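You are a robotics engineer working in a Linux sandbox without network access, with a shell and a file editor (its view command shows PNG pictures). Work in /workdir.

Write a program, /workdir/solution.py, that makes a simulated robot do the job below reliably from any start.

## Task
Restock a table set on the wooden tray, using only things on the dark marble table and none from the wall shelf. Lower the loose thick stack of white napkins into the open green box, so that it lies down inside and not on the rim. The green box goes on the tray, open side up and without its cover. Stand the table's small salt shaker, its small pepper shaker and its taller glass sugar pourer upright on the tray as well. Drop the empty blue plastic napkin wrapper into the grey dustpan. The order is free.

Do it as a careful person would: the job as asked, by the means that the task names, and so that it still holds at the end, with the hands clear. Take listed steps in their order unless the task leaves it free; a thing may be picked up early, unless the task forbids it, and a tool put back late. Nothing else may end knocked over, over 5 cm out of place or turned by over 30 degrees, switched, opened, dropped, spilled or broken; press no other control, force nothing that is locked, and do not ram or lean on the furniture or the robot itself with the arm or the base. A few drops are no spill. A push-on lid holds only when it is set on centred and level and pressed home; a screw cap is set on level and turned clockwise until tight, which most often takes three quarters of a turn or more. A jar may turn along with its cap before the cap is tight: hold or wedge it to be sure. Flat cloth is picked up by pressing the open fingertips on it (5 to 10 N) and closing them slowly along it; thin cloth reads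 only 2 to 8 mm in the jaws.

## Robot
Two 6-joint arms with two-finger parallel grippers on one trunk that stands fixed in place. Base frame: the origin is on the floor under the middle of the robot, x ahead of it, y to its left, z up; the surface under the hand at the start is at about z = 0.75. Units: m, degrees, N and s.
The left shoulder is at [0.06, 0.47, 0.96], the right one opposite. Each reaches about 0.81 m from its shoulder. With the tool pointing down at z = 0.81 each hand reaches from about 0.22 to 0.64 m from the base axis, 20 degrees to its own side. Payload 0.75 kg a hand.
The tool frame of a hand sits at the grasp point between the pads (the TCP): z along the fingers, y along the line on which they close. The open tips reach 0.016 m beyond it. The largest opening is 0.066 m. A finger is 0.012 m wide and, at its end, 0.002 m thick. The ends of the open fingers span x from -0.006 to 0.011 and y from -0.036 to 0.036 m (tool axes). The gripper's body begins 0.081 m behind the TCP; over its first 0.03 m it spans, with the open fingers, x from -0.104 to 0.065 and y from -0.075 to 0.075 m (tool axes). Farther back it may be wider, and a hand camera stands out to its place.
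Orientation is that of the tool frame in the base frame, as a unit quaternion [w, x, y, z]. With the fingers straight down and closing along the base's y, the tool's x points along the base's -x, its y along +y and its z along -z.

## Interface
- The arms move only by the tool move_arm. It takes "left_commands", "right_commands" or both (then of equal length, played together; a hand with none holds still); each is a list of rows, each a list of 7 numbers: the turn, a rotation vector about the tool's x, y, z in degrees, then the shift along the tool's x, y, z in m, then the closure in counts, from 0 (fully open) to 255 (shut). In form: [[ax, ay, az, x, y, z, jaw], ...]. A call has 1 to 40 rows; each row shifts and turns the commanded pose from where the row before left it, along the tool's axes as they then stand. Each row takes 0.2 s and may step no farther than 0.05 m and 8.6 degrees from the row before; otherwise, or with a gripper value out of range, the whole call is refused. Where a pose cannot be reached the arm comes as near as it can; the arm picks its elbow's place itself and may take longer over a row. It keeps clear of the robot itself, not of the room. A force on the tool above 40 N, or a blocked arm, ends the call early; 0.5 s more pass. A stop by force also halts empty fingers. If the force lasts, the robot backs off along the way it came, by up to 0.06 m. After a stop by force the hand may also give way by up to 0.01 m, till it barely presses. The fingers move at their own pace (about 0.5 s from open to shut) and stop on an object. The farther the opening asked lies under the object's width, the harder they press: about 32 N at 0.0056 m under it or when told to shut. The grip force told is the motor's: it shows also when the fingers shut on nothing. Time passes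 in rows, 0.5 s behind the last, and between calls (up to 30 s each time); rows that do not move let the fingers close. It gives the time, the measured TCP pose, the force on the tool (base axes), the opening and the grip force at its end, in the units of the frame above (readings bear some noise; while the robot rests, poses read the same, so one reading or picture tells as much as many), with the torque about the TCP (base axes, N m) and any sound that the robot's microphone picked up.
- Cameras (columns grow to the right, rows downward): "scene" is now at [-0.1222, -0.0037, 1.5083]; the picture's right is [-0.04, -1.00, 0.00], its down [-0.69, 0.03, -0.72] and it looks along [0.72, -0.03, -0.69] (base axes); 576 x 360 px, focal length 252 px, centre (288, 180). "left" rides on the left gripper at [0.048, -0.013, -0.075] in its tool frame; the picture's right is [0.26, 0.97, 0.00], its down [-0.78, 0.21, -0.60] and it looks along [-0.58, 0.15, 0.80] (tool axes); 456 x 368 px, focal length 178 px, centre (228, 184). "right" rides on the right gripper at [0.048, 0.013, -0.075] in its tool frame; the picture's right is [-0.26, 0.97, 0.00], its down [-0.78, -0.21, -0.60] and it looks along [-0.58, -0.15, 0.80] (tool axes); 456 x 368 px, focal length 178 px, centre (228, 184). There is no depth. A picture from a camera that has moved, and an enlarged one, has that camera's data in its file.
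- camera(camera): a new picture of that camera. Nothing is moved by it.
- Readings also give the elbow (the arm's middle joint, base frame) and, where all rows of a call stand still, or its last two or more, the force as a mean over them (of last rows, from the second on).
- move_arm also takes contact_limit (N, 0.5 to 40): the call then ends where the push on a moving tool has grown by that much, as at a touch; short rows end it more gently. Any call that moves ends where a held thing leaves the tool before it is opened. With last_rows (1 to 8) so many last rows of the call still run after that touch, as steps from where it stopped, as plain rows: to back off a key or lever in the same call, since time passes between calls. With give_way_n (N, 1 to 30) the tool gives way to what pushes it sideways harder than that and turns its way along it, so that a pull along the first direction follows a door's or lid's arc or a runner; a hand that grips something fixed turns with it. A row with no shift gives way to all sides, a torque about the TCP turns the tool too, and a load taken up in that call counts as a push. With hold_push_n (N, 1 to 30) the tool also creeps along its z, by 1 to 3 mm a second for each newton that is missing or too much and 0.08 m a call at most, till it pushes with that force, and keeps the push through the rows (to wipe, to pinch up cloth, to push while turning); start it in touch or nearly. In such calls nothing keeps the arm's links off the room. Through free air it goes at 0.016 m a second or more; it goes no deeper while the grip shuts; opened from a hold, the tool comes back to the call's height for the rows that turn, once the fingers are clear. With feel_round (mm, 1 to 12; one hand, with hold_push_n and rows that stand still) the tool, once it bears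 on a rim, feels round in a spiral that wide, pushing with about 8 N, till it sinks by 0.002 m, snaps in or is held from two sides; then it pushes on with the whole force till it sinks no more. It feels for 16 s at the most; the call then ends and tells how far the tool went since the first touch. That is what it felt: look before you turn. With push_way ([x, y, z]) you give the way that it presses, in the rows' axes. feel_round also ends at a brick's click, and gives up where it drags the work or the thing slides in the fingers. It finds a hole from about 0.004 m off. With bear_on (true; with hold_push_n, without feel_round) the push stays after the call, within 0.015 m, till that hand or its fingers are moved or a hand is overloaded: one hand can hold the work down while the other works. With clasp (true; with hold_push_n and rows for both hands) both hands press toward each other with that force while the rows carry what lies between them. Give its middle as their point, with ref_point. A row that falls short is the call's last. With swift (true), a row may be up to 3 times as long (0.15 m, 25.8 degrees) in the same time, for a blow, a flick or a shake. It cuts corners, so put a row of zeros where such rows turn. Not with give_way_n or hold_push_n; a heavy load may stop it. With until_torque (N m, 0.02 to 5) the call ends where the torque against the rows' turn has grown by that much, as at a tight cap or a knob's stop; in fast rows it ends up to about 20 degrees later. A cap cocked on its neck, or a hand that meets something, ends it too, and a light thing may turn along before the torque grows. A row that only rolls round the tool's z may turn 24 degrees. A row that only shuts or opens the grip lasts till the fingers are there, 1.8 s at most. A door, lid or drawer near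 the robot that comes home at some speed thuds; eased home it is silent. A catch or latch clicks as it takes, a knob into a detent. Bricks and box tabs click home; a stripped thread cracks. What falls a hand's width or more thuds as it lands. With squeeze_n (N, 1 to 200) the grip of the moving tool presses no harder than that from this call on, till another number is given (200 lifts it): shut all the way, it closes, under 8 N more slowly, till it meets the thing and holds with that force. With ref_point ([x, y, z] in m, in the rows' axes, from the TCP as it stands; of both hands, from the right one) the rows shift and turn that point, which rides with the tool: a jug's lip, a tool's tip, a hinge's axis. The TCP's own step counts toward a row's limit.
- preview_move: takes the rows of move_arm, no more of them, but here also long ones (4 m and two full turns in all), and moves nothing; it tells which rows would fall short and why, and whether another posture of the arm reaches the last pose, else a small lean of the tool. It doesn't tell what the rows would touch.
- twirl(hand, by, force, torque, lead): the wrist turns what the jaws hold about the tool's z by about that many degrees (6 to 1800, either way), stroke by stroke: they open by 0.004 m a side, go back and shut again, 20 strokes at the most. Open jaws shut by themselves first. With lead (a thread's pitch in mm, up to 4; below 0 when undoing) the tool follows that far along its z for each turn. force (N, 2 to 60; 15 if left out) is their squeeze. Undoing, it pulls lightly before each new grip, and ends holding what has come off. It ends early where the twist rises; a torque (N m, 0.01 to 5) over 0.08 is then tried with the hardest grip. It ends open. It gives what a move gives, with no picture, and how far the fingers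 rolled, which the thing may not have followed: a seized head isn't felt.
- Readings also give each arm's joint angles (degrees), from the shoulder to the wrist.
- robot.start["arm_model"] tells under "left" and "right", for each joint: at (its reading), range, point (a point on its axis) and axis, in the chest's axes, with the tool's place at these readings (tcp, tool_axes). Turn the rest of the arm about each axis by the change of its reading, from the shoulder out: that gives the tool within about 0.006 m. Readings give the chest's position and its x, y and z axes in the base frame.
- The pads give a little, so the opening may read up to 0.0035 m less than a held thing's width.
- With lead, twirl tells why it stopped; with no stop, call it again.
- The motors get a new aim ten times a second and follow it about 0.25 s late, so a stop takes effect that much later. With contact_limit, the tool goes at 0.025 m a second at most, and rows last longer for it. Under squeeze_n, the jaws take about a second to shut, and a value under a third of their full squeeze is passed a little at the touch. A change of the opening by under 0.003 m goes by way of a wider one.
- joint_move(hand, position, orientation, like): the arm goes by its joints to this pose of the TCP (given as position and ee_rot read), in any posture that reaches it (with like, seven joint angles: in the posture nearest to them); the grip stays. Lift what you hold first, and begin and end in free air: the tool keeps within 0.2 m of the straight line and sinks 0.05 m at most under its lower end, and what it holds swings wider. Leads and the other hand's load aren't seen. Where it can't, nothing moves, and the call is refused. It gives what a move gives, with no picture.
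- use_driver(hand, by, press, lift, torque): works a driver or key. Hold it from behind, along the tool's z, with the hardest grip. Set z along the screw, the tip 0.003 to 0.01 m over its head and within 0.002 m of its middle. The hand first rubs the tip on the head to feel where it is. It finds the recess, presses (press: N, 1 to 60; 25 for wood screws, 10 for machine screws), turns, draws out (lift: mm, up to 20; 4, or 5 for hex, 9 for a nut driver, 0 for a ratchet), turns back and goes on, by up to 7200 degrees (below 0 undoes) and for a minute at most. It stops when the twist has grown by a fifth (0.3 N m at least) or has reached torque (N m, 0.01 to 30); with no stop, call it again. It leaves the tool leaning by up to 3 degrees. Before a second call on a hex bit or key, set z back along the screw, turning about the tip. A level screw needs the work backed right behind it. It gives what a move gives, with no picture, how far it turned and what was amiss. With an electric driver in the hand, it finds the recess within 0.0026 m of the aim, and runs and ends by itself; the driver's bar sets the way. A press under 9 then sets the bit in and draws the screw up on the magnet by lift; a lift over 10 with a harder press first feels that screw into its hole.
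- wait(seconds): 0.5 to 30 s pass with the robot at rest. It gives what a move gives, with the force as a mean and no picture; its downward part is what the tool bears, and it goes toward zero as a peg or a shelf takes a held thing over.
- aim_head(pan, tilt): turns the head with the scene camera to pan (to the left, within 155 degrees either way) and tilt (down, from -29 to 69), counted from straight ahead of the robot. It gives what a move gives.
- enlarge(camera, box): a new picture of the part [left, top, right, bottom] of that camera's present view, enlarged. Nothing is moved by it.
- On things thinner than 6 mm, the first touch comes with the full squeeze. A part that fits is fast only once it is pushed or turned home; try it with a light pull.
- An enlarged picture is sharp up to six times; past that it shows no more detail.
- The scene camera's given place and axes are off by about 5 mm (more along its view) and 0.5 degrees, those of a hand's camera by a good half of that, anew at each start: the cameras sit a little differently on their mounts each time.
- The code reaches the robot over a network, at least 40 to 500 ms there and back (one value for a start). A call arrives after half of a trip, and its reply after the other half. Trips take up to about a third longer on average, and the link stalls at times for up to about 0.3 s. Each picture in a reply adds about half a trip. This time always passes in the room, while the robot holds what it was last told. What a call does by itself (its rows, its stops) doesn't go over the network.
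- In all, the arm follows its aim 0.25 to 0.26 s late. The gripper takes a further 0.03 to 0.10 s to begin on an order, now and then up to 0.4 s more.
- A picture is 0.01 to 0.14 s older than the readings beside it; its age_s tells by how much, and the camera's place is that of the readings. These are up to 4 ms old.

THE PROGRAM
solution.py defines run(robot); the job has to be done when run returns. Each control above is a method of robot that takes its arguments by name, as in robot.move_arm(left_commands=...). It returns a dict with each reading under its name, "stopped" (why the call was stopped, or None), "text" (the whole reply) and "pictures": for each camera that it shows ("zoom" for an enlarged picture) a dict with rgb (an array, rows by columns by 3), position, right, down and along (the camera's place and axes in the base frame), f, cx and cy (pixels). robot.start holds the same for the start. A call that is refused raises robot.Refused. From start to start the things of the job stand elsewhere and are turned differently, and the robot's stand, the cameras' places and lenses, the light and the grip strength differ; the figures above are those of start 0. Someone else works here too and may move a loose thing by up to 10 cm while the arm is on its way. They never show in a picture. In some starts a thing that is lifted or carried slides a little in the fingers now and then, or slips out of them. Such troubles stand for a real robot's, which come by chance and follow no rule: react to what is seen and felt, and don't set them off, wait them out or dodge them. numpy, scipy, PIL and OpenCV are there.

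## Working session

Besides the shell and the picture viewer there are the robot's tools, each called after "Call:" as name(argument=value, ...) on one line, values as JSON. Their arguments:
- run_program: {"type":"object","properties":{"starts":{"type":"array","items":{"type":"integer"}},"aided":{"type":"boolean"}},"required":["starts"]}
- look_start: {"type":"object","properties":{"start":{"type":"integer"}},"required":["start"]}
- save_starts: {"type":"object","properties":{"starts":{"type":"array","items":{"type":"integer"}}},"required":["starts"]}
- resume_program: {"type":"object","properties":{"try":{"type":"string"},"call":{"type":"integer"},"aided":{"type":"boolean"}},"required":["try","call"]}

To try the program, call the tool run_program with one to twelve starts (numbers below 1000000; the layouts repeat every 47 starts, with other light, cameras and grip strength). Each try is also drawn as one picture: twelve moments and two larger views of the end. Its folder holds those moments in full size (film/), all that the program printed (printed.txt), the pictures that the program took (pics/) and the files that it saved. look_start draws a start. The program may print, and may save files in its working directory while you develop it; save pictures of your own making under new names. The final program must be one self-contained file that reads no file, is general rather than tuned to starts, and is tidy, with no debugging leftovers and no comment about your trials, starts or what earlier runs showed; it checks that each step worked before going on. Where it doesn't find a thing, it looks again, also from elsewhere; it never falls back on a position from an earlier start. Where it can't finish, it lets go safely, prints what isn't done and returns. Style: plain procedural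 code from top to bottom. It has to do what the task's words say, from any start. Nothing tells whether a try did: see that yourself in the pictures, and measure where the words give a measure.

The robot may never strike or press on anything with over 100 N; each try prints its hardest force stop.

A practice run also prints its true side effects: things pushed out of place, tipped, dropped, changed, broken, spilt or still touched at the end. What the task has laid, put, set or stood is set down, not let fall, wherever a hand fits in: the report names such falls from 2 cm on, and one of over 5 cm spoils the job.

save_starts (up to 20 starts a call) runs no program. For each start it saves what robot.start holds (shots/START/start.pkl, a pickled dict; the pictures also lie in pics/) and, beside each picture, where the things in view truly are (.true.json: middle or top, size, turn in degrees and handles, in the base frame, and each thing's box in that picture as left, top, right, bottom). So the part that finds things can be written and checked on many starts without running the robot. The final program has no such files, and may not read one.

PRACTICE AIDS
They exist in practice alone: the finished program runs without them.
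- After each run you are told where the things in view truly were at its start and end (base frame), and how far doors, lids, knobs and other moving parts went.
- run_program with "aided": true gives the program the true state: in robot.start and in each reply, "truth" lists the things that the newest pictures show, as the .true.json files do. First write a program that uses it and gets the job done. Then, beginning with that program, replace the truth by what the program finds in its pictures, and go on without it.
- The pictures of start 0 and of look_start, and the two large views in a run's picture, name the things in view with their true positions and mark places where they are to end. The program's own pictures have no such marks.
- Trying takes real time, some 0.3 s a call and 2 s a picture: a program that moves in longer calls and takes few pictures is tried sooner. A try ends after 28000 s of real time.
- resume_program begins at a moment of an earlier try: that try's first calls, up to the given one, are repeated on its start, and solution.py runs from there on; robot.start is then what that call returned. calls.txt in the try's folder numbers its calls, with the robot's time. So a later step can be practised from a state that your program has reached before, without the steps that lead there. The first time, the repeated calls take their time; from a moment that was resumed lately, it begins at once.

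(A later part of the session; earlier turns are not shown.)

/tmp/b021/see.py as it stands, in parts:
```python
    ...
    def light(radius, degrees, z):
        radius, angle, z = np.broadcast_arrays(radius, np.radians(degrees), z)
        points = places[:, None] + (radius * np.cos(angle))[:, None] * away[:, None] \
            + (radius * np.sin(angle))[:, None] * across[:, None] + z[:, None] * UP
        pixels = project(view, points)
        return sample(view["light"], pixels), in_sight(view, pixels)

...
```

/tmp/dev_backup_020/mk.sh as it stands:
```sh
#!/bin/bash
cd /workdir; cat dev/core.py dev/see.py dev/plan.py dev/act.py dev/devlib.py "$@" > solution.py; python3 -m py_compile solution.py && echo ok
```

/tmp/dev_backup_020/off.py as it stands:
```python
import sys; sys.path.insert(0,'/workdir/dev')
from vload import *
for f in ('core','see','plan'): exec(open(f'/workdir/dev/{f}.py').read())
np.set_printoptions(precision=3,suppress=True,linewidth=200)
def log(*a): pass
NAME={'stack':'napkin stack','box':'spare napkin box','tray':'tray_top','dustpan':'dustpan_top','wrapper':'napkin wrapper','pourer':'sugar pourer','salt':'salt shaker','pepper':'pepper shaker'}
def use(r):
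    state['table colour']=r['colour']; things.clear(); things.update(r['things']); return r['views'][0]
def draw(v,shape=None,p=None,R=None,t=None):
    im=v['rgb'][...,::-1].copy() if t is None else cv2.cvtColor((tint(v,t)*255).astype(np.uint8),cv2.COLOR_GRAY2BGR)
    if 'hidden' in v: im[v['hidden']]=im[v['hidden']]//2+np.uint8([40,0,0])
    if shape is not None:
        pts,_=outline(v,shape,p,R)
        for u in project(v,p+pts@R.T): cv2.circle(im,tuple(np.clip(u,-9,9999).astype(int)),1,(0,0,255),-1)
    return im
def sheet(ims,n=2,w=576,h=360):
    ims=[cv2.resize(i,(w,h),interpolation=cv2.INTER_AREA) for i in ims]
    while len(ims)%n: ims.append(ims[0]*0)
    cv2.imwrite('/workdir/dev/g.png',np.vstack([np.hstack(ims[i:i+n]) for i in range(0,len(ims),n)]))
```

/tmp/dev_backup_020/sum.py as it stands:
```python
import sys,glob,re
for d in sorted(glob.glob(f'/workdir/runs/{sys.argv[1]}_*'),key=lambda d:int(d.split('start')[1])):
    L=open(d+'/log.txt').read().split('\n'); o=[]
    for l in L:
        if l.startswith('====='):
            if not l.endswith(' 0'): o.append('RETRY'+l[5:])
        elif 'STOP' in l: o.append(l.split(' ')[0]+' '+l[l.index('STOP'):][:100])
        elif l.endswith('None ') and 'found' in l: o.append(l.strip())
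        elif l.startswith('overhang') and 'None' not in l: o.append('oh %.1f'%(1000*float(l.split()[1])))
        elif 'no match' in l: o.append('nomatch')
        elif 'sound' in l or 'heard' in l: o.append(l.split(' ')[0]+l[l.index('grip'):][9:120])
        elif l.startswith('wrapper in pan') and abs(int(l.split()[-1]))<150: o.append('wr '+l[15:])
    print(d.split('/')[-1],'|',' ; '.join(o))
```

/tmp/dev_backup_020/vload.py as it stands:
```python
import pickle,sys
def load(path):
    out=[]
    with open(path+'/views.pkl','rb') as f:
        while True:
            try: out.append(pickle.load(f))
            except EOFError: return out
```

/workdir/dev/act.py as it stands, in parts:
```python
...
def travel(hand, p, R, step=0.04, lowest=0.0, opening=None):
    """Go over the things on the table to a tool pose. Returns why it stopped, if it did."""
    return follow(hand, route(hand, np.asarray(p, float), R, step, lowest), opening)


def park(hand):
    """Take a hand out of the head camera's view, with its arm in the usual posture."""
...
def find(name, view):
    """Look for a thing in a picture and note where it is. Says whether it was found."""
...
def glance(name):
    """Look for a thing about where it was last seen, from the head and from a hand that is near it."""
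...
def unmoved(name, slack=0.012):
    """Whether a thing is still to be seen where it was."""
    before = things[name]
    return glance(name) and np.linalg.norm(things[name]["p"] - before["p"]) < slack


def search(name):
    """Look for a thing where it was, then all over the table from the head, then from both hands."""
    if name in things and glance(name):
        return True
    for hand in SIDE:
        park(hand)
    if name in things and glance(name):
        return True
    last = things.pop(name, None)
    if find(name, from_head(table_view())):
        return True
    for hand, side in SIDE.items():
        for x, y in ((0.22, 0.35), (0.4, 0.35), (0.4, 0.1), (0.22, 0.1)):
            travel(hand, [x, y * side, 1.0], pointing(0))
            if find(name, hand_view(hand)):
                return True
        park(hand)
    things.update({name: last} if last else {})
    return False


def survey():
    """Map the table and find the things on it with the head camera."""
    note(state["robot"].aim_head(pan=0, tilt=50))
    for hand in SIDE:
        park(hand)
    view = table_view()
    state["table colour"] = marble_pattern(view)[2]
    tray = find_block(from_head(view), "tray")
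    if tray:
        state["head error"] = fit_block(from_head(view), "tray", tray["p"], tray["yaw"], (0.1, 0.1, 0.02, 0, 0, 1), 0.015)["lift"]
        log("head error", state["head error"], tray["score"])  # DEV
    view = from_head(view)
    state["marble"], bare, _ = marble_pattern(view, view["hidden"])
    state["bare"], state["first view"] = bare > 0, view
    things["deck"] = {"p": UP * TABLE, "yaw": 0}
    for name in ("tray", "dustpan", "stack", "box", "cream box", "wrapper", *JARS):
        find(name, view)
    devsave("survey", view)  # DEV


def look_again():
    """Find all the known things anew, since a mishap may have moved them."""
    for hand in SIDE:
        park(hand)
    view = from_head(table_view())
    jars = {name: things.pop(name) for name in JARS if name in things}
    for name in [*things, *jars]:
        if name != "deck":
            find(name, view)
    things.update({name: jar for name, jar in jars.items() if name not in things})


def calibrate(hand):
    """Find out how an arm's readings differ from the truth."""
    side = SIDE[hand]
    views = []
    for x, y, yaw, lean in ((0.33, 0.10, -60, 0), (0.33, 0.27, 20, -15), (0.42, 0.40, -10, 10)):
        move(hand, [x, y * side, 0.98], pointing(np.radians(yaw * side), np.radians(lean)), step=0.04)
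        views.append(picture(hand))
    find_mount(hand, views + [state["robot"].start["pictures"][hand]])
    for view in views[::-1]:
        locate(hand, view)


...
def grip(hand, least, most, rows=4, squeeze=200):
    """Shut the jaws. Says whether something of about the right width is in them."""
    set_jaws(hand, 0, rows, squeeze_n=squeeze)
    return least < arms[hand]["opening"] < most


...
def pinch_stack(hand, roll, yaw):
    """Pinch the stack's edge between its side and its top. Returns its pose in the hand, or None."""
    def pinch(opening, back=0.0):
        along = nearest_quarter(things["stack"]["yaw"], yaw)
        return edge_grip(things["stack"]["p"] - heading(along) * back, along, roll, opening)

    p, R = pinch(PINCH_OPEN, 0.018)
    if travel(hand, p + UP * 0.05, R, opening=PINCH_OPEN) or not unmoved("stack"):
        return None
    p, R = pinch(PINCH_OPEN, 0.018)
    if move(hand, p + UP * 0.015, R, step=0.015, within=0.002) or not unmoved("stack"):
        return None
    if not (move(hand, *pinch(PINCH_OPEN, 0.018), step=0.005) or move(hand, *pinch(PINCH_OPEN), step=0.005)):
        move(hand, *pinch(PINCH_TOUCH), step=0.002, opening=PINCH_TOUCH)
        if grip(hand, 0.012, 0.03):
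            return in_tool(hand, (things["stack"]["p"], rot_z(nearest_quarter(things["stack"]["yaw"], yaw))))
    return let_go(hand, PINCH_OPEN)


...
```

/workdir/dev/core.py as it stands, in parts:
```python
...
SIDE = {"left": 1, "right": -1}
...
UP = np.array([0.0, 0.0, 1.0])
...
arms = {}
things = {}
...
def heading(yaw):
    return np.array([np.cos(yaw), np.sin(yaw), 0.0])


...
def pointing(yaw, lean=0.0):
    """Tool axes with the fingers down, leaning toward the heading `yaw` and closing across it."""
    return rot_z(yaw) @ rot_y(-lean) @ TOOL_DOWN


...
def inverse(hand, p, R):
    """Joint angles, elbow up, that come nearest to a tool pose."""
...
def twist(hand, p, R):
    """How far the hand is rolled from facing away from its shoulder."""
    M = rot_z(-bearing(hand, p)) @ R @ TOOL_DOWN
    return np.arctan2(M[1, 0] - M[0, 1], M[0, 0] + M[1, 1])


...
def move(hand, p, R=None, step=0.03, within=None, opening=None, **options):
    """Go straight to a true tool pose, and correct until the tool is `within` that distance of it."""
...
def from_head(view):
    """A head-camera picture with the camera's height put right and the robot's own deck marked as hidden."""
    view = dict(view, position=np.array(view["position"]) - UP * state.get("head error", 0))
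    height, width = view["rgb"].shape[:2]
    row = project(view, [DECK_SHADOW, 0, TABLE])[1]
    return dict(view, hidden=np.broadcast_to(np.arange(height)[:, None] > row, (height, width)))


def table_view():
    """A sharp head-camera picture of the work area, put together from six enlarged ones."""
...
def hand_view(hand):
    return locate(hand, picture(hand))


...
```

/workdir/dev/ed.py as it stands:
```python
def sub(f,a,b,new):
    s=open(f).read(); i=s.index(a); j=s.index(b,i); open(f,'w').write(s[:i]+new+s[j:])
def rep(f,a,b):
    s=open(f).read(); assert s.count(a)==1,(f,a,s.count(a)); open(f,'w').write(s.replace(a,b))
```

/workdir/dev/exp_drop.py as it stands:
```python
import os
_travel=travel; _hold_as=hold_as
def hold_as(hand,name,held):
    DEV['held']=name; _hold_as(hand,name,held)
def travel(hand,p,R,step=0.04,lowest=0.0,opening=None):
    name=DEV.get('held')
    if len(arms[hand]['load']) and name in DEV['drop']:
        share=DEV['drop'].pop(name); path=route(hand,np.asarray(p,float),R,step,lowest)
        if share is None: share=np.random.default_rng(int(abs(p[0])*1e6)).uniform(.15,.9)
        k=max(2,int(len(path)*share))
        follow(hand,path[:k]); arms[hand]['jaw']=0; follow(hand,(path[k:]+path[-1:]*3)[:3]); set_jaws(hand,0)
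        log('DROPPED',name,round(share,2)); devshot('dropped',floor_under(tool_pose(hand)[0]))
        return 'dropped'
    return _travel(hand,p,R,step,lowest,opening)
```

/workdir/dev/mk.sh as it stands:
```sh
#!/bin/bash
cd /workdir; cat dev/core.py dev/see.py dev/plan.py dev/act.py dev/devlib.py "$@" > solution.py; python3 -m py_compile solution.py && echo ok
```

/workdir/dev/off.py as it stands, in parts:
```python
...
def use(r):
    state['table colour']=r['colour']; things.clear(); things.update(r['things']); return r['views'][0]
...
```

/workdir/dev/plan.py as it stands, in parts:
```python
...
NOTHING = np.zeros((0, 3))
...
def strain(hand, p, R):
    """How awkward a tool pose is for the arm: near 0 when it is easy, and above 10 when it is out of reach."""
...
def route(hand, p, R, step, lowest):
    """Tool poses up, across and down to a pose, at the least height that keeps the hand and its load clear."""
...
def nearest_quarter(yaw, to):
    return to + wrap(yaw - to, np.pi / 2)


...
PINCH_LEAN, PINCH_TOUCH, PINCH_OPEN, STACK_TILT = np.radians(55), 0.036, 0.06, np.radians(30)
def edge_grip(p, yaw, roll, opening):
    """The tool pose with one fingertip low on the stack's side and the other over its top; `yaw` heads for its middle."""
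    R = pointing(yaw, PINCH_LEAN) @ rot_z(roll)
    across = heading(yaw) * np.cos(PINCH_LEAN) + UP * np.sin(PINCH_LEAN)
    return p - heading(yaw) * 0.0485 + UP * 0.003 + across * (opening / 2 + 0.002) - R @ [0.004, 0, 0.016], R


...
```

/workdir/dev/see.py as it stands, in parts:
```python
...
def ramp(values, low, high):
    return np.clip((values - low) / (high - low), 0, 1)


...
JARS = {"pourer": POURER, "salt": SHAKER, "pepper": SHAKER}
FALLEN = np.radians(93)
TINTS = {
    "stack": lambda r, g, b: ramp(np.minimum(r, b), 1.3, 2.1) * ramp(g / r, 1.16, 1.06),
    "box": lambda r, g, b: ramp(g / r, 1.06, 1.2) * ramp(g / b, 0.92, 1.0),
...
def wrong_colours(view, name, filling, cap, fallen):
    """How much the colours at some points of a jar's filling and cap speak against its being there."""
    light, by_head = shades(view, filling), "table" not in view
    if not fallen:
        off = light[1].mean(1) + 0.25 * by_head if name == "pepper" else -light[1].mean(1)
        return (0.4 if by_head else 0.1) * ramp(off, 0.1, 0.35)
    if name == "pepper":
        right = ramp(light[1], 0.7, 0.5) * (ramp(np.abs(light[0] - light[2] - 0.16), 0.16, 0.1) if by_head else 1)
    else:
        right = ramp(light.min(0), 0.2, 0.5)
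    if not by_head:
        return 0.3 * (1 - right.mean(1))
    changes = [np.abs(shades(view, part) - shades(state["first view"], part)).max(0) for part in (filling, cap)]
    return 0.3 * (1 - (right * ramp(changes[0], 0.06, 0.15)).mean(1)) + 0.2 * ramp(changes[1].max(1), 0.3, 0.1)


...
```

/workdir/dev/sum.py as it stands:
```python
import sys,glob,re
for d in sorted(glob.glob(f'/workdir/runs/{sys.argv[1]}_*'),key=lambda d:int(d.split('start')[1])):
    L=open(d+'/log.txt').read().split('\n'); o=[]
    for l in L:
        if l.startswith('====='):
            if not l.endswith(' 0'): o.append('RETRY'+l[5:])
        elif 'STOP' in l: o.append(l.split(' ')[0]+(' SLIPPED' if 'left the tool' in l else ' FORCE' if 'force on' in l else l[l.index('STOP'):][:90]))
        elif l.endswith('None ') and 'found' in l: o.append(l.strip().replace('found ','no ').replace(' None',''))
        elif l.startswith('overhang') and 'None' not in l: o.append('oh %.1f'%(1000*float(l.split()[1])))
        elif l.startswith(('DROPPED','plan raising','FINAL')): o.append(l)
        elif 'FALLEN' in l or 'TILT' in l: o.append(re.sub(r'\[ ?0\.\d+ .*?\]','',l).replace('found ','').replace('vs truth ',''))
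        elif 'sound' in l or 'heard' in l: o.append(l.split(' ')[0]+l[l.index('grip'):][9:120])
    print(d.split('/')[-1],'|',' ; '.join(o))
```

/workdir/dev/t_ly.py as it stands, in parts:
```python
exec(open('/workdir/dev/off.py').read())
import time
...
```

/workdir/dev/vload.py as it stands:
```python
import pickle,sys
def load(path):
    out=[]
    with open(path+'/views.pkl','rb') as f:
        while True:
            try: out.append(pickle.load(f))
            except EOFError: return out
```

View /workdir/dev/g.png

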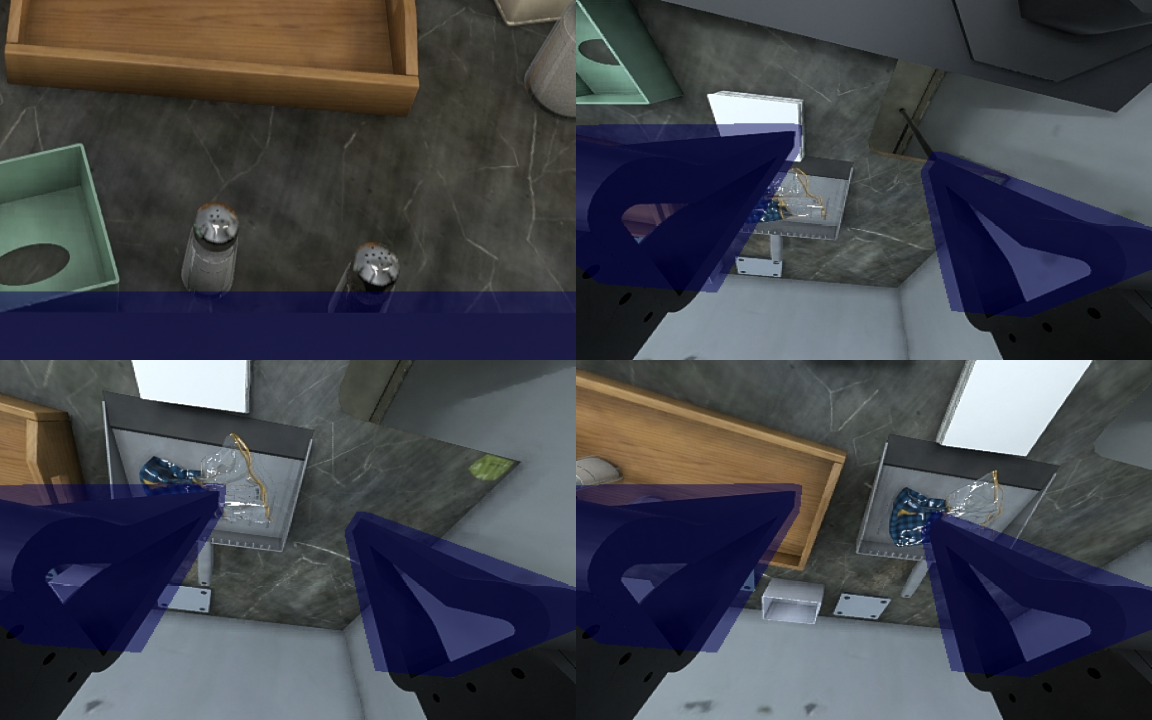

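```bash
cd /workdir; python3 - <<'E'
exec(open('dev/ed.py').read())
rep('dev/see.py','''        off = light[1].mean(1) + 0.25 * by_head if name == "pepper" else -light[1].mean(1)
        return (0.4 if by_head else 0.1) * ramp(off, 0.1, 0.35)
''','''        off = light[1] + 0.25 * by_head * (light[1] != 0) if name == "pepper" else -light[1]
        return (0.4 if by_head else 0.1) * ramp(off.mean(1), 0.1, 0.35)
''')
sub('dev/act.py','def search(','def survey(','''def look_again(name):
    """Find a thing and all the known ones anew, since a mishap may have moved them. Says whether that one was seen."""
    for hand in SIDE:
        park(hand)
    view = from_head(table_view())
    lost = {other: things.pop(other) for other in (*JARS, name) if other in things}
    for other in FINDABLE:
        if other == name or other in things or other in lost:
            find(other, view)
    seen = name in things
    things.update({other: thing for other, thing in lost.items() if other not in things})
    return seen


def search(name):
    """Look for a thing where it was, then all over the table from the head, then from both hands."""
    if name in things and glance(name):
        return True
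    for hand in SIDE:
        park(hand)
    if name in things and glance(name) or look_again(name):
        return True
    last, found = things.pop(name, None), []
    for hand, side in SIDE.items():
        for x, y in ((0.24, 0.35), (0.42, 0.35), (0.42, 0.12), (0.24, 0.12)):
            travel(hand, [x, y * side, 1.0], pointing(0))
            if find(name, hand_view(hand)):
                found.append(things.pop(name))
        park(hand)
    if found or last:
        things[name] = max(found, key=lambda thing: thing["score"], default=last)
    return bool(found)


''')
sub('dev/act.py','def look_again():','def calibrate','')
rep('dev/act.py','''    for name in ("tray", "dustpan", "stack", "box", "cream box", "wrapper", *JARS):
''','''    for name in FINDABLE:
''')
rep('dev/act.py','            look_again()\n','            look_again(name)\n')
rep('dev/see.py','FALLEN = np.radians(93)\n','FALLEN = np.radians(93)\nFINDABLE = ("tray", "dustpan", "stack", "box", "cream box", "wrapper", *JARS)\n')
E
grep -B5 -A3 "STOP" runs/029_start25/log.txt | grep -v "^locate\|jar score"| cut -c1-190 | head -20; sed -n '/===== wrapper 0/,/===== wrapper 1/p' runs/029_start18/log.txt | grep -v "^locate\|jar score\|^\[4.\] found" | cut -c1-150;  grep -h -A14 "===== wrapper 0" runs/02[0189]*/log.txt | grep "jaws" | grep -v "grip=0\." | sed 's/.*open=//' | cut -c1-6 | tr '\n' ' '
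```

```text
[235] found stack head [0.313 0.234 0.75 ] 6 s=1.01 vs truth [-7.  4.]
[236] t=432.0 l p=[0.3106 0.2942 0.8031] err=[ 0.3 -0.9 -0.3] rot=0.3 F=[-7. -1.  6.] open=0.0596 grip=0.0 
[238] found stack head [0.313 0.234 0.75 ] 6 s=1.00 vs truth [-7.  4.]
[239] t=434.7 l p=[0.3123 0.2961 0.7882] err=[ 2.   1.  -0.2] rot=0.5 F=[-6.  1.  8.] open=0.0596 grip=0.0 
[240] t=436.4 l p=[0.3138 0.2814 0.7873] err=[ 1.5  4.2 -1.1] rot=0.4 F=[ 4. -2. -4.] open=0.0596 grip=0.0 STOP stopped in row 4 (left hand): the force on the tool passed its limit at 40 N (
[241] t=438.4 l p=[0.3135 0.2816 0.7872] jaws F=[ 4. -1. -4.] open=0.0596 grip=0.1 
[242] t=440.2 l p=[0.3057 0.3239 0.8661] err=[-2.9  1.2 -1. ] rot=0.3 F=[ 10.  -1. -10.] open=0.0596 grip=0.1 
[243] found box head [0.244 0.056 0.75 ] 14 s=1.00 vs truth [-8.  2.] 0.2
===== wrapper 0
[26] t=53.0 l p=[0.5621 0.4613 0.8698] err=[ 0.3 -0.6  1.8] rot=0.5 F=[-21.  -0.  -1.] open=0.066 grip=0.1 
[28] found wrapper head [0.58  0.489 0.75 ] 100 s=1.00 vs truth [-3. 18.]
[29] t=55.9 l p=[0.5643 0.4629 0.8195] err=[2.5 1.  1.5] rot=0.3 F=[5. 2. 5.] open=0.066 grip=0.0 
[30] t=56.7 l p=[0.5593 0.4619 0.811 ] err=[-2.6  0.  -7. ] rot=0.4 F=[23.  1. -5.] open=0.066 grip=0.1 
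[31] t=57.6 l p=[0.5605 0.4612 0.8168] err=[-1.4 -0.7 -1.2] rot=0.3 F=[-3.  0. -9.] open=0.066 grip=0.1 
[33] found wrapper head [0.58  0.486 0.75 ] 95 s=1.00 vs truth [-3. 15.]
[34] t=61.4 l p=[0.5644 0.4615 0.7753] err=[ 2.6 -0.4  7.3] rot=1.2 F=[ 5. -1.  6.] open=0.066 grip=0.1 
[35] t=70.1 l p=[0.5636 0.4613 0.7717] jaws F=[-5.  0.  4.] open=0.0 grip=22.7 
[36] t=76.8 l p=[0.5627 0.4613 0.7707] jaws F=[-5.  0.  2.] open=0.0659 grip=0.1 
[37] t=79.3 l p=[0.5612 0.4623 0.8875] err=[-0.7  1.  -3.2] rot=0.7 F=[-2.  0. -9.] open=0.0659 grip=0.1 
[39] t=84.5 l p=[0.2203 0.4897 1.0584] err=[ 0.3 -0.3 -1.6] rot=0.5 F=[-0.  2.  5.] open=0.0659 grip=0.0 
wrapper in pan -86 229
===== wrapper 1
0.0015 0.0016 0.0018 0.0017 0.0014 0.0018 0.0014 0.0018 0.0019 0.002  0.0018 0.0015 0.0017 0.0016 0.0016 0.002  0.0017 0.0015 0.0016 0.0 gr 0.0017 0.0018 0.0017 0.0 gr 0.0017 0.0017 0.0018 0.0018 0.0017 0.0019 0.0018 
```

```bash
cd /workdir; grep "head error\|mount" runs/029_start25/log.txt; grep -A1 "^\[240\]" runs/029_start25/log.txt | cut -c100-400;  sed -n '/===== stack 0/,/>> gripped/p' runs/029_start25/log.txt | grep -v "jar score\|^\[25.\] found" | cut -c1-130; grep -h -B3 ">> gripped" runs/02[89]*/log.txt | grep "\] t=" | awk 'NR%3!=0' | sed 's/.*err=/err=/; s/open.*//' | paste - - | head -20
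```

```text
head error -0.0032401570421758397 0.9888888888888889
mount right [-0.9 -3.2  0.9] 0.5076532261968144
mount left [ 2.8 -0.8 -2.6] 0.47351067325960117
rip=0.0 STOP stopped in row 4 (left hand): the force on the tool passed its limit at 40 N (the readings are from after the 

===== stack 0
[232] found stack head [0.313 0.234 0.75 ] 7 s=0.94 vs truth [-7.  4.]
plan stack 6.3 [-90.  276.6 194.3]
[233] t=429.2 l p=[0.3099 0.2916 0.843 ] err=[ 0.1 -3.6  4.6] rot=1.4 F=[ 1. -1.  5.] open=0.0596 grip=0.1 
locate left surprise [-1.7 -0.5  2.5] [ 0.  -0.3 -0. ] sd [0.6 0.7 1. ]
[235] found stack head [0.313 0.234 0.75 ] 6 s=1.01 vs truth [-7.  4.]
[236] t=432.0 l p=[0.3106 0.2942 0.8031] err=[ 0.3 -0.9 -0.3] rot=0.3 F=[-7. -1.  6.] open=0.0596 grip=0.0 
locate left surprise [ 3.6 -3.2 -2.2] [-0.3 -0.2 -0.5] sd [1.9 2.8 1.9]
[238] found stack head [0.313 0.234 0.75 ] 6 s=1.00 vs truth [-7.  4.]
[239] t=434.7 l p=[0.3123 0.2961 0.7882] err=[ 2.   1.  -0.2] rot=0.5 F=[-6.  1.  8.] open=0.0596 grip=0.0 
[240] t=436.4 l p=[0.3138 0.2814 0.7873] err=[ 1.5  4.2 -1.1] rot=0.4 F=[ 4. -2. -4.] open=0.0596 grip=0.0 STOP stopped in row 4 (
[241] t=438.4 l p=[0.3135 0.2816 0.7872] jaws F=[ 4. -1. -4.] open=0.0596 grip=0.1 
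[242] t=440.2 l p=[0.3057 0.3239 0.8661] err=[-2.9  1.2 -1. ] rot=0.3 F=[ 10.  -1. -10.] open=0.0596 grip=0.1 
[243] found box head [0.244 0.056 0.75 ] 14 s=1.00 vs truth [-8.  2.] 0.2
overhang None
>> check stack-box [ 68. 173. -13.] top 0.784 box [0.252, 0.054, 0.78] 104.0 0 open 0.0596 [ 10.  -1. -10.]
[246] t=445.0 l p=[0.2198 0.488  1.0623] err=[-0.2 -2.   2.3] rot=0.7 F=[ 3.  2. -8.] open=0.0636 grip=0.1 
===== stack 1
plan stack 6.4 [-90.  277.5 194.3]
[255] t=461.5 l p=[0.309  0.2951 0.8342] err=[ 0.2  3.3 -4.2] rot=0.7 F=[-7.  2.  8.] open=0.061 grip=0.1 
locate left surprise [-0.8 -0.1  0.7] [ 0.1 -0.1  0.1] sd [0.6 0.7 1. ]
[258] t=464.5 l p=[0.3082 0.2891 0.8052] err=[-0.7 -2.8  1.9] rot=0.4 F=[-6.  3.  7.] open=0.061 grip=0.0 
[259] t=465.3 l p=[0.3084 0.2931 0.8023] err=[-0.4  1.3 -1.1] rot=0.2 F=[-7. -1.  6.] open=0.061 grip=0.0 
locate left no match
[261] found stack head [0.313 0.23  0.75 ] 7 s=1.00 vs truth [-7.  3.]
[262] t=468.1 l p=[0.309  0.2908 0.7885] err=[ 0.2 -1.   0.1] rot=0.3 F=[-7.  1.  8.] open=0.061 grip=0.1 
[263] t=469.5 l p=[0.3136 0.2798 0.7876] err=[ 2.4  5.9 -0.8] rot=1.1 F=[-12.  19.  18.] open=0.0602 grip=0.0 
[264] t=471.7 l p=[0.3094 0.2756 0.7788] err=[-0.9 -5.2  0.2] rot=0.8 F=[-5.  2.  8.] open=0.036 grip=0.4 
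[265] t=473.7 l p=[0.3102 0.2753 0.7789] jaws F=[-2.  3.  8.] open=0.0241 grip=24.8 
>> gripped stack-box [ 68. 165. -11.] top 0.79 box [0.252, 0.054, 0.78] 104.0 0 open 0.0241 [-2.  3.  8.]
err=[ 0.8 -0.2 -0.1] rot=0.4 F=[-11.   3.   9.] 	err=[1.4 0.  1.1] rot=0.3 F=[-8. -0.  7.] 
err=[ 3.7  9.6 -0.1] rot=1.4 F=[-12.  17.  21.] 	err=[-2.  -9.2  0.9] rot=1.6 F=[-9.  2.  9.] 
err=[-1.5 -0.1 -3.3] rot=0.6 F=[-5.  1. -7.] 	err=[ 2.8 -0.8  1.7] rot=0.7 F=[-9. -0.  8.] 
err=[-1.4 -1.2  0.8] rot=0.4 F=[ 10.   3. -15.] 	err=[ 1.5 -0.1  1.4] rot=0.3 F=[-8. -2.  8.] 
err=[-0.7 -0.8 -0.8] rot=0.3 F=[-6.  6.  7.] 	err=[ 0.2  2.3 -0.6] rot=0.5 F=[ 3. -2.  5.] 
err=[ 0.1 -0.3 -0.7] rot=0.3 F=[-11.   3.   7.] 	err=[-0.6 -1.4  0.5] rot=0.9 F=[-11.  -1.   7.] 
err=[ 0.6 -0.4 -0.9] rot=0.2 F=[-3.  1.  0.] 	err=[1.3 0.1 0.7] rot=0.6 F=[-10.  -2.   7.] 
err=[ 1.6  4.4 -0.7] rot=0.5 F=[-8.  6.  6.] 	err=[-0.6 -3.6  0.8] rot=0.5 F=[-9.  1.  9.] 
err=[ 0.4 -0.4 -1.3] rot=0.3 F=[-5.  3. -2.] 	err=[ 0.4 -0.6  0. ] rot=0.2 F=[-2. -2.  8.] 
err=[ 0.4  0.8 -0. ] rot=0.3 F=[-10.   3.   7.] 	err=[ 1.3 -1.4  1.2] rot=0.3 F=[-8. -1.  8.] 
err=[-1.1  0.3 -0.9] rot=0.4 F=[-7.  2.  5.] 	err=[ 1.9 -1.   1.8] rot=0.5 F=[-4. -1.  7.] 
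err=[ 0.8  0.7 -0.1] rot=0.3 F=[-11.   3.   9.] 	err=[ 1.9 -0.8  0.7] rot=0.6 F=[-3. -1.  8.] 
err=[ 2.4  5.9 -0.8] rot=1.1 F=[-12.  19.  18.] 	err=[-0.9 -5.2  0.2] rot=0.8 F=[-5.  2.  8.] 
err=[ 0.9  0.5 -0.2] rot=0.3 F=[-7.  3.  7.] 	err=[-0.  -0.8  1. ] rot=0.4 F=[-7. -0.  7.] 
err=[-0.4 -0.3 -0.4] rot=0.3 F=[-11.   3.   7.] 	err=[ 0.3 -0.7  0.5] rot=0.3 F=[-10.   0.   8.] 
err=[ 0.1  0.4 -1.3] rot=0.2 F=[-7.  3.  0.] 	err=[ 0.5 -0.3  0.1] rot=0.2 F=[-7. -0.  8.] 
err=[ 0.4 -0.9 -0.9] rot=0.4 F=[-4.  3. -4.] 	err=[ 1.1 -0.   0.7] rot=0.3 F=[-6. -1.  9.] 
```

```bash
cd /workdir; python3 - <<'E'
exec(open('dev/ed.py').read())
sub('dev/act.py','    def pinch(opening, back=0.0):','        if grip(hand, 0.012, 0.03)','''    def pinch(opening, back, up):
        along = nearest_quarter(things["stack"]["yaw"], yaw)
        return edge_grip(things["stack"]["p"] - heading(along) * back + UP * up, along, roll, opening)

    if travel(hand, *pinch(PINCH_OPEN, 0.018, 0.05), opening=PINCH_OPEN) or not unmoved("stack"):
        return None
    if move(hand, *pinch(PINCH_OPEN, 0.018, 0.016), step=0.015, within=0.002) or not unmoved("stack"):
        return None
    if not any(move(hand, *pinch(PINCH_OPEN, back, 0.003), step=0.005) for back in (0.018, 0)):
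        move(hand, *pinch(PINCH_TOUCH, 0, 0), step=0.002, opening=PINCH_TOUCH)
''')
E
cat > /tmp/j.py <<'E'
DEV['jobs']=['stack','box']; DEV['drop']={'stack':None,'box':None}
E
bash dev/mk.sh dev/exp_drop.py /tmp/j.py
```

```text
ok
```

Call:
run_program(starts=[2,12,25,28], aided=true)

```text
start 2: the program ran to its end; ended at 442 s after 324 calls; force stops 0; side effects: none; picture: runs/030_start2/film.png
truly, at the start (base frame, m): napkin stack middle [0.37, 0.23, 0.767]; spare napkin box top [0.328, -0.005, 0.753], turned 75.0 degrees; spare napkin box middle [0.328, -0.005, 0.78], turned 75.0 degrees; tray top [0.567, -0.103, 0.759], turned 93.0 degrees; salt shaker middle [0.36, -0.243, 0.794], turned 46.0 degrees; pepper shaker middle [0.281, -0.133, 0.794], turned -23.0 degrees; sugar pourer middle [0.32, -0.332, 0.817], turned 99.0 degrees; napkin wrapper middle [0.533, 0.471, 0.763]; dustpan top [0.6, 0.24, 0.755], turned 0.0 degrees; wooden tray middle [0.567, -0.103, 0.781], turned 93.0 degrees
truly, at the end (base frame, m): napkin stack middle [0.37, 0.23, 0.767]; spare napkin box top [0.539, -0.076, 0.762], turned 4.0 degrees; spare napkin box middle [0.539, -0.076, 0.789], turned 4.0 degrees; tray top [0.568, -0.103, 0.759], turned 93.0 degrees; salt shaker middle [0.36, -0.243, 0.794], turned 46.0 degrees; pepper shaker middle [0.281, -0.133, 0.794], turned -23.0 degrees; sugar pourer middle [0.32, -0.332, 0.817], turned 99.0 degrees; napkin wrapper middle [0.533, 0.471, 0.763]; dustpan top [0.6, 0.24, 0.755], turned 0.0 degrees; standing paper napkin middle [0.599, -0.44, 0.84], its own corners [[0.598, -0.408, 0.79], [0.603, -0.472, 0.79], [0.605, -0.482, 0.888], [0.592, -0.398, 0.888]], 8% lying open
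Not done: lay the napkins into the green box

start 12: the program ran to its end; ended at 442 s after 240 calls; force stops 0; side effects: spare napkin box was let fall 5 cm into its place; picture: runs/030_start12/film.png
truly, at the start (base frame, m): napkin stack middle [0.32, 0.23, 0.767]; spare napkin box top [0.255, 0.103, 0.753], turned 176.0 degrees; spare napkin box middle [0.255, 0.103, 0.78], turned 176.0 degrees; tray top [0.51, -0.09, 0.759], turned -90.0 degrees; salt shaker middle [0.3, -0.094, 0.794], turned 90.0 degrees; pepper shaker middle [0.364, -0.346, 0.794], turned -1.0 degrees; sugar pourer middle [0.263, -0.399, 0.817], turned -157.0 degrees; napkin wrapper middle [0.483, 0.471, 0.763]; dustpan top [0.55, 0.24, 0.755], turned 0.0 degrees; wooden tray middle [0.51, -0.09, 0.781], turned -90.0 degrees; dustpan middle [0.512, 0.24, 0.782], turned 0.0 degrees; standing paper napkin middle [0.549, -0.44, 0.84], its own corners [[0.548, -0.408, 0.79], [0.553, -0.472, 0.79], [0.555, -0.482, 0.888], [0.542, -0.398, 0.888]], 8% lying open
truly, at the end (base frame, m): napkin stack middle [0.32, 0.23, 0.767]; spare napkin box top [0.466, -0.028, 0.762], turned 91.0 degrees; spare napkin box middle [0.466, -0.028, 0.789], turned 91.0 degrees; salt shaker middle [0.3, -0.094, 0.794], turned 90.0 degrees; pepper shaker middle [0.364, -0.346, 0.794], turned -1.0 degrees; sugar pourer middle [0.263, -0.399, 0.817], turned -157.0 degrees; napkin wrapper middle [0.483, 0.471, 0.763]; dustpan top [0.55, 0.24, 0.755], turned 0.0 degrees; standing paper napkin middle [0.549, -0.44, 0.84], its own corners [[0.548, -0.408, 0.79], [0.553, -0.472, 0.79], [0.555, -0.482, 0.888], [0.542, -0.398, 0.888]], 8% lying open; full napkin box middle [0.55, -0.44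, 0.785], turned -82.0 degrees
Not done: lay the napkins into the green box

start 25: the program ran to its end; ended at 280 s after 221 calls; force stops 0; side effects: none; picture: runs/030_start25/film.png
truly, at the start (base frame, m): napkin stack middle [0.32, 0.23, 0.767]; spare napkin box top [0.252, 0.054, 0.753], turned 104.0 degrees; spare napkin box middle [0.252, 0.054, 0.78], turned 104.0 degrees; tray top [0.532, -0.109, 0.759], turned 85.0 degrees; salt shaker middle [0.245, -0.088, 0.794], turned -54.0 degrees; pepper shaker middle [0.214, -0.201, 0.794], turned 138.0 degrees; sugar pourer middle [0.415, -0.423, 0.817], turned -123.0 degrees; napkin wrapper middle [0.483, 0.471, 0.763]; dustpan top [0.508, 0.254, 0.755], turned -177.0 degrees; standing paper napkin middle [0.549, -0.44, 0.84], its own corners [[0.548, -0.408, 0.79], [0.553, -0.472, 0.79], [0.555, -0.482, 0.888], [0.542, -0.398, 0.888]], 8% lying open; full napkin box middle [0.55, -0.44, 0.785], turned -82.0 degrees; boxed napkin stack middle [0.55, -0.44, 0.772]; dustpan middle [0.546, 0.256, 0.782], turned -177.0 degrees; full napkin box base middle [0.55, -0.44, 0.757], turned -82.0 degrees; open paper napkin middle [0.54, -0.68, 0.751], its own corners [[0.443, -0.568, 0.75], [0.428, -0.777, 0.75], [0.637, -0.792, 0.75], [0.652, -0.583, 0.75]], 100% lying open; wooden tray middle [0.532, -0.109, 0.781], turned 85.0 degrees
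truly, at the end (base frame, m): napkin stack middle [0.32, 0.23, 0.767]; spare napkin box top [0.526, -0.046, 0.762], turned -5.0 degrees; spare napkin box middle [0.526, -0.046, 0.789], turned -5.0 degrees; salt shaker middle [0.245, -0.088, 0.794], turned -54.0 degrees; pepper shaker middle [0.214, -0.201, 0.794], turned 138.0 degrees; sugar pourer middle [0.415, -0.423, 0.817], turned -123.0 degrees; napkin wrapper middle [0.483, 0.471, 0.763]; dustpan top [0.508, 0.254, 0.755], turned -177.0 degrees; standing paper napkin middle [0.549, -0.44, 0.84], its own corners [[0.548, -0.408, 0.79], [0.553, -0.472, 0.79], [0.555, -0.482, 0.888], [0.542, -0.398, 0.888]], 8% lying open; full napkin box middle [0.55, -0.44, 0.785], turned -82.0 degrees; full napkin box base middle [0.55, -0.44, 0.757], turned -82.0 degrees
Not done: lay the napkins into the green box

start 28: the program ran to its end; ended at 296 s after 209 calls; force stops 0; side effects: none; picture: runs/030_start28/film.png
truly, at the start (base frame, m): napkin stack middle [0.37, 0.23, 0.767]; spare napkin box top [0.263, 0.039, 0.753], turned -93.0 degrees; spare napkin box middle [0.263, 0.039, 0.78], turned -93.0 degrees; tray top [0.56, -0.09, 0.759], turned -90.0 degrees; salt shaker middle [0.373, -0.083, 0.794], turned 137.0 degrees; pepper shaker middle [0.321, -0.236, 0.794], turned 159.0 degrees; sugar pourer middle [0.406, -0.437, 0.817], turned 139.0 degrees; napkin wrapper middle [0.533, 0.471, 0.763]; dustpan top [0.623, 0.258, 0.755], turned -2.0 degrees; wooden tray middle [0.56, -0.09, 0.781], turned -90.0 degrees
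truly, at the end (base frame, m): napkin stack middle [0.37, 0.23, 0.767]; spare napkin box top [0.536, -0.059, 0.762], turned -90.0 degrees; spare napkin box middle [0.536, -0.059, 0.789], turned -90.0 degrees; tray top [0.56, -0.09, 0.759], turned -90.0 degrees; salt shaker middle [0.373, -0.083, 0.794], turned 137.0 degrees; pepper shaker middle [0.321, -0.236, 0.794], turned 159.0 degrees; sugar pourer middle [0.406, -0.437, 0.817], turned 139.0 degrees; napkin wrapper middle [0.533, 0.471, 0.763]; dustpan top [0.623, 0.258, 0.755], turned -2.0 degrees
Not done: lay the napkins into the green box
```

```bash
cd /workdir; sed -n '/===== stack 0/,/===== stack 1/p' runs/030_start28/log.txt | grep -v "jar score" | cut -c1-130 | head -12; grep -h "plan stack" runs/030*/log.txt | cut -c1-40 | tr '\n' ' '; python3 dev/sum.py 030 | cut -c1-700; grep -n "def travel" solution.py
```

```text
===== stack 0
[27] found stack head [0.372 0.234 0.75 ] 7 s=1.00 vs truth [2. 4.]
plan stack 5.8 [ 90.  276.9 266.9]
[31] t=65.9 l p=[0.3705 0.3155 0.8784] err=[ 9.5 21.6 40. ] rot=62.8 F=[-3. -2.  2.] open=0.06 grip=0.0 
STOP fell short
[32] found box head [0.265 0.042 0.75 ] -3 s=0.94 vs truth [2. 3.] -0.0
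overhang None
>> check stack-box [107. 191. -13.] top 0.784 box [0.263, 0.039, 0.78] -93.0 0 open 0.06 [-3. -2.  2.]
[36] t=73.3 l p=[0.219  0.4911 1.06  ] err=[-1.   1.1 -0. ] rot=0.6 F=[-7. -2. -9.] open=0.0648 grip=0.1 
[43] found tray head [ 0.566 -0.085  0.75 ] 0 s=0.97 vs truth [6. 5.] 0.1
[43] found dustpan head [0.628 0.268 0.75 ] -1 s=0.78 vs truth [ 5. 10.] 1.0
[43] found stack head [0.372 0.234 0.75 ] 7 s=1.00 vs truth [2. 4.]
plan stack 12.0 [ 90.  276.6 176.5] plan stack 12.0 [ 90.  276.6 176.6] plan stack 12.0 [ 90.  276.6 176.5] plan stack 12.0 [ 90.  276.6 176.5] plan stack 12.0 [ 90.  276.6 176.5] plan stack 10.1 [ 90.  276.6 271.5] plan stack 10.1 [ 90.  276.6 271.5] plan stack 10.1 [ 90.  276.6 271.5] plan stack 10.1 [ 90.  276.6 271.6] plan stack 10.2 [ 90.  276.6 271.5] plan stack 6.7 [ 90.  276.8 -14.7] plan stack 6.8 [ 90.  276.8 -14.6] plan stack 6.8 [ 90.  276.8 -14.6] plan stack 6.7 [ 90.  276.8 -14.6] plan stack 6.7 [ 90.  276.8 -14.6] plan stack 6.1 [ 90.  276.8 304.2] plan stack 6.1 [ 90.  276.8 307.3] plan stack 6.1 [ 90.  276.8 308.6] plan stack 34.9 [ 90.  276.8 273.7] plan stack 34.9 [ 90.  276.8 273.6] plan stack 16.7 [ 90.  276.2 284.3] plan stack 16.9 [ 90.  276.3 284.3] plan stack 16.9 [ 90.  276.3 284.3] plan stack 16.8 [ 90.  276.3 284.3] plan stack 16.8 [ 90.  276.3 284.3] plan stack 42.3 [ 90.  276.2 265.3] plan stack 42.4 [ 90.  276.3 265.3] plan stack 42.4 [ 90.  276.3 265.3] plan stack 42.4 [ 90.  276.3 265.3] plan stack 42.4 [ 90.  276.3 265.3] plan stack 5.8 [ 90.  276.9 266.9] plan stack 5.7 [ 90.  276.9 267. ] plan stack 5.8 [ 90.  276.9 266.9] plan stack 5.8 [ 90.  276.9 267. ] plan stack 5.7 [ 90.  276.9 267. ] plan stack 33.1 [ 90.  276.9 270.1] plan stack 33.1 [ 90.  276.9 270.2] plan stack 33.1 [ 90.  276.9 270.1] plan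 stack 33.1 [ 90.  276.9 270.1] plan stack 33.1 [ 90.  276.9 270.2] 030_start2 | STOPSTOP fell short ; RETRY stack 1 ; STOPSTOP fell short ; RETRY stack 2 ; STOPSTOP fell short ; RETRY stack 3 ; STOPSTOP fell short ; RETRY stack 4 ; STOPSTOP fell short ; DROPPED box 0.6 ; [123] box head  29 s=0.56 [23. -5.] TILT 24 z 0.81 -9.1 ; [130] box head  29 s=0.56 [22. -5.] TILT 24 z 0.81 -8.7 ; RETRY box 1 ; [133] box head  30 s=0.49 [22. -4.] TILT 24 z 0.81 -7.6 ; [136] no box head ; [136] no box hand ; [140] no box head ; [140] no box hand ; [143] box head  29 s=0.57 [21. -5.] TILT 23 z 0.809 -8.6 ; [150] box head  29 s=0.57 [22. -4.] TILT 23 z 0.809 -8.8 ; RETRY box 2 ; [153] box head  32 s=0.56 [20. -3.] TILT 23 z 0.809 -6.3 ; [156] no box head ; [156] no box han
030_start12 | STOPSTOP fell short ; RETRY stack 1 ; STOPSTOP fell short ; RETRY stack 2 ; STOPSTOP fell short ; RETRY stack 3 ; STOPSTOP fell short ; RETRY stack 4 ; STOPSTOP fell short ; DROPPED box 0.83 ; [128] box head  14 s=0.62 [22. -2.] TILT 19 z 0.807 0.6 ; [135] box head  13 s=0.62 [22. -2.] TILT 19 z 0.807 0.5 ; RETRY box 1 ; [138] box head  14 s=0.74 [22. -2.] TILT 19 z 0.807 0.5 ; [141] box head  13 s=0.75 [22. -2.] TILT 19 z 0.807 0.4 ; FINAL ; STOPSTOP fell short ; RETRY stack 1 ; STOPSTOP fell short ; RETRY stack 2 ; STOPSTOP fell short ; FINAL ; STOPSTOP fell short ; RETRY stack 1 ; STOPSTOP fell short ; FINAL
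030_start25 | [10] no pepper head ; STOPSTOP fell short ; RETRY stack 1 ; STOPSTOP fell short ; RETRY stack 2 ; STOPSTOP fell short ; RETRY stack 3 ; STOPSTOP fell short ; RETRY stack 4 ; STOPSTOP fell short ; [123] heard: thud ; DROPPED box 0.27 ; RETRY box 1 ; FINAL ; RETRY stack 1 ; RETRY stack 2 ; FINAL ; RETRY stack 1 ; FINAL
030_start28 | STOPSTOP fell short ; RETRY stack 1 ; STOPSTOP fell short ; RETRY stack 2 ; STOPSTOP fell short ; RETRY stack 3 ; STOPSTOP fell short ; RETRY stack 4 ; STOPSTOP fell short ; DROPPED box 0.24 ; RETRY box 1 ; FINAL ; RETRY stack 1 ; RETRY stack 2 ; FINAL ; RETRY stack 1 ; FINAL
1060:def travel(hand, p, R, step=0.04, lowest=0.0, opening=None):
1634:def travel(hand,p,R,step=0.04,lowest=0.0,opening=None):
```

```bash
cd /workdir; grep -B2 "^\[10\] found pepper" runs/030_start25/log.txt; cat > /tmp/a.py <<'E'
exec(open('/workdir/dev/off.py').read())
rs=load('runs/030_start28'); r=[r for r in rs if r['tag']=='spot stack'][1]; use(r)
for h in SIDE: arms[h]=dict(sightings=[],opening=.066,load=NOTHING,q=inverse(h,np.array([.22,.49*SIDE[h],1.06]),pointing(0)))
p,R=edge_grip(things['stack']['p']-heading(np.radians(-83))*.018+UP*.05,np.radians(-83),np.pi/2,.06)
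print(np.degrees(twist('left',p,R)),np.degrees(inverse('left',p,R)),strain('left',p,R))
path=route('left',p,R,.04,0)
for a,b in path[::2]: print(a,np.degrees(inverse('left',a,b)).round(),round(strain('left',a,b),1),round(np.degrees(twist('left',a,b))))
E
python3 /tmp/a.py; python3 -c "
import pickle; s=pickle.load(open('/workdir/shots/0/start.pkl','rb')); print([(j['at'],j['range']) for j in s['arm_model']['left']['joints']] if 'joints' in s['arm_model']['left'] else s['arm_model']['left'])" | cut -c1-600
```

```text
   jar score pepper 0 0.46
   jar score pepper 2 -0.08
[10] found pepper head None 
-142.66033467365284 [  2.804  18.863 135.969  81.705  54.659 120.913] 2.603402629529591
[0.22 0.49 1.06] [ -7. -38. 123.   0.  95.  -7.] 0.4 -7
[0.223 0.486 1.056] [ -6. -38. 123.  -0.  94.  -7.] 0.4 -7
[0.228 0.479 1.049] [ -3. -37. 124.  -0.  92.  -7.] 0.4 -7
[0.233 0.472 1.042] [ -1. -36. 125.  -0.  91.  -7.] 0.4 -7
[0.238 0.465 1.034] [  2. -35. 126.  -0.  89.  -7.] 0.4 -8
[0.243 0.458 1.027] [  4. -34. 127.  -0.  87.  -8.] 0.4 -8
[0.248 0.451 1.019] [  6. -33. 128.  -0.  84.  -8.] 0.4 -9
[0.253 0.444 1.012] [  8. -32. 129.  -0.  82.  -9.] 0.4 -10
[0.258 0.437 1.005] [ 10. -31. 129.  -1.  80. -10.] 0.5 -11
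[0.263 0.43  0.997] [ 12. -30. 130.  -1.  77. -12.] 0.5 -13
[0.268 0.423 0.99 ] [ 13. -29. 131.  -1.  74. -14.] 0.5 -15
[0.273 0.416 0.983] [ 15. -29. 132.  -1.  71. -16.] 0.6 -17
[0.278 0.409 0.975] [ 17. -28. 133.  -1.  67. -19.] 0.6 -20
[0.283 0.402 0.968] [ 18. -27. 135.  -1.  64. -22.] 0.7 -23
[0.288 0.395 0.96 ] [ 19. -27. 136.  -1.  60. -26.] 0.8 -27
[0.293 0.388 0.953] [ 20. -27. 138.  -1.  55. -31.] 0.9 -32
[0.298 0.381 0.946] [ 20. -26. 139.  -0.  50. -37.] 1.1 -37
[0.303 0.374 0.938] [ 21. -26. 141.   2.  45. -44.] 1.3 -42
[0.308 0.367 0.931] [ 20. -25. 143.   5.  40. -53.] 1.5 -48
[0.313 0.36  0.923] [ 19. -24. 145.  10.  34. -66.] 1.8 -55
[0.318 0.353 0.916] [ 18. -22. 147.  19.  29. -82.] 2.2 -62
[0.323 0.346 0.909] [  16.  -20.  148.   32.   25. -105.] 2.6 -70
[0.328 0.339 0.901] [  14.  -17.  149.   50.   24. -132.] 3.0 -78
[0.333 0.332 0.894] [  11.  -13.  149.   67.   27. -159.] 4.8 -87
[0.338 0.325 0.887] [  9.  -8. 149.  78.  31. 179.] 20.3 -96
[0.343 0.318 0.879] [  6.  -3. 148.  83.  37. 161.] 20.0 -105
[0.348 0.311 0.872] [  5.   3. 145.  85.  43. 148.] 3.0 -116
[0.353 0.304 0.864] [  3.   8. 142.  84.  48. 137.] 2.7 -126
[0.358 0.297 0.857] [  3.  13. 138.  81.  53. 128.] 2.6 -137
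[0.361 0.294 0.853] [  3.  16. 136.  80.  55. 125.] 2.6 -143
{'at': [51.05, 12.89, 0.0, 84.63, 0.02, 83.11, 51.0], 'range': [[-175.0, 175.0], [-104.0, 70.0], [0.0, 0.0], [2.0, 178.0], [-175.0, 175.0], [-105.0, 126.0], [-175.0, 175.0]], 'point': [[0.06, 0.47, -0.048], [0.06, 0.47, 0.0], [0.06, 0.47, 0.0], [0.1386, 0.3728, 0.2792], [0.2632, 0.2186, 0.253], [0.3255, 0.1415, 0.2399], [0.3248, 0.1424, 0.1352]], 'axis': [[0.0, 0.0, -1.0], [0.7777, 0.6286, 0.0], [0.0, 0.0, 0.0], [0.7777, 0.6286, 0.0], [-0.6232, 0.7711, 0.1309], [0.7777, 0.6286, -0.0004], [0.0072, -0.0083, 0.9999]], 'slides': [False, False, False, False, False, False, False], 'tcp': [0.3242, 0.
```

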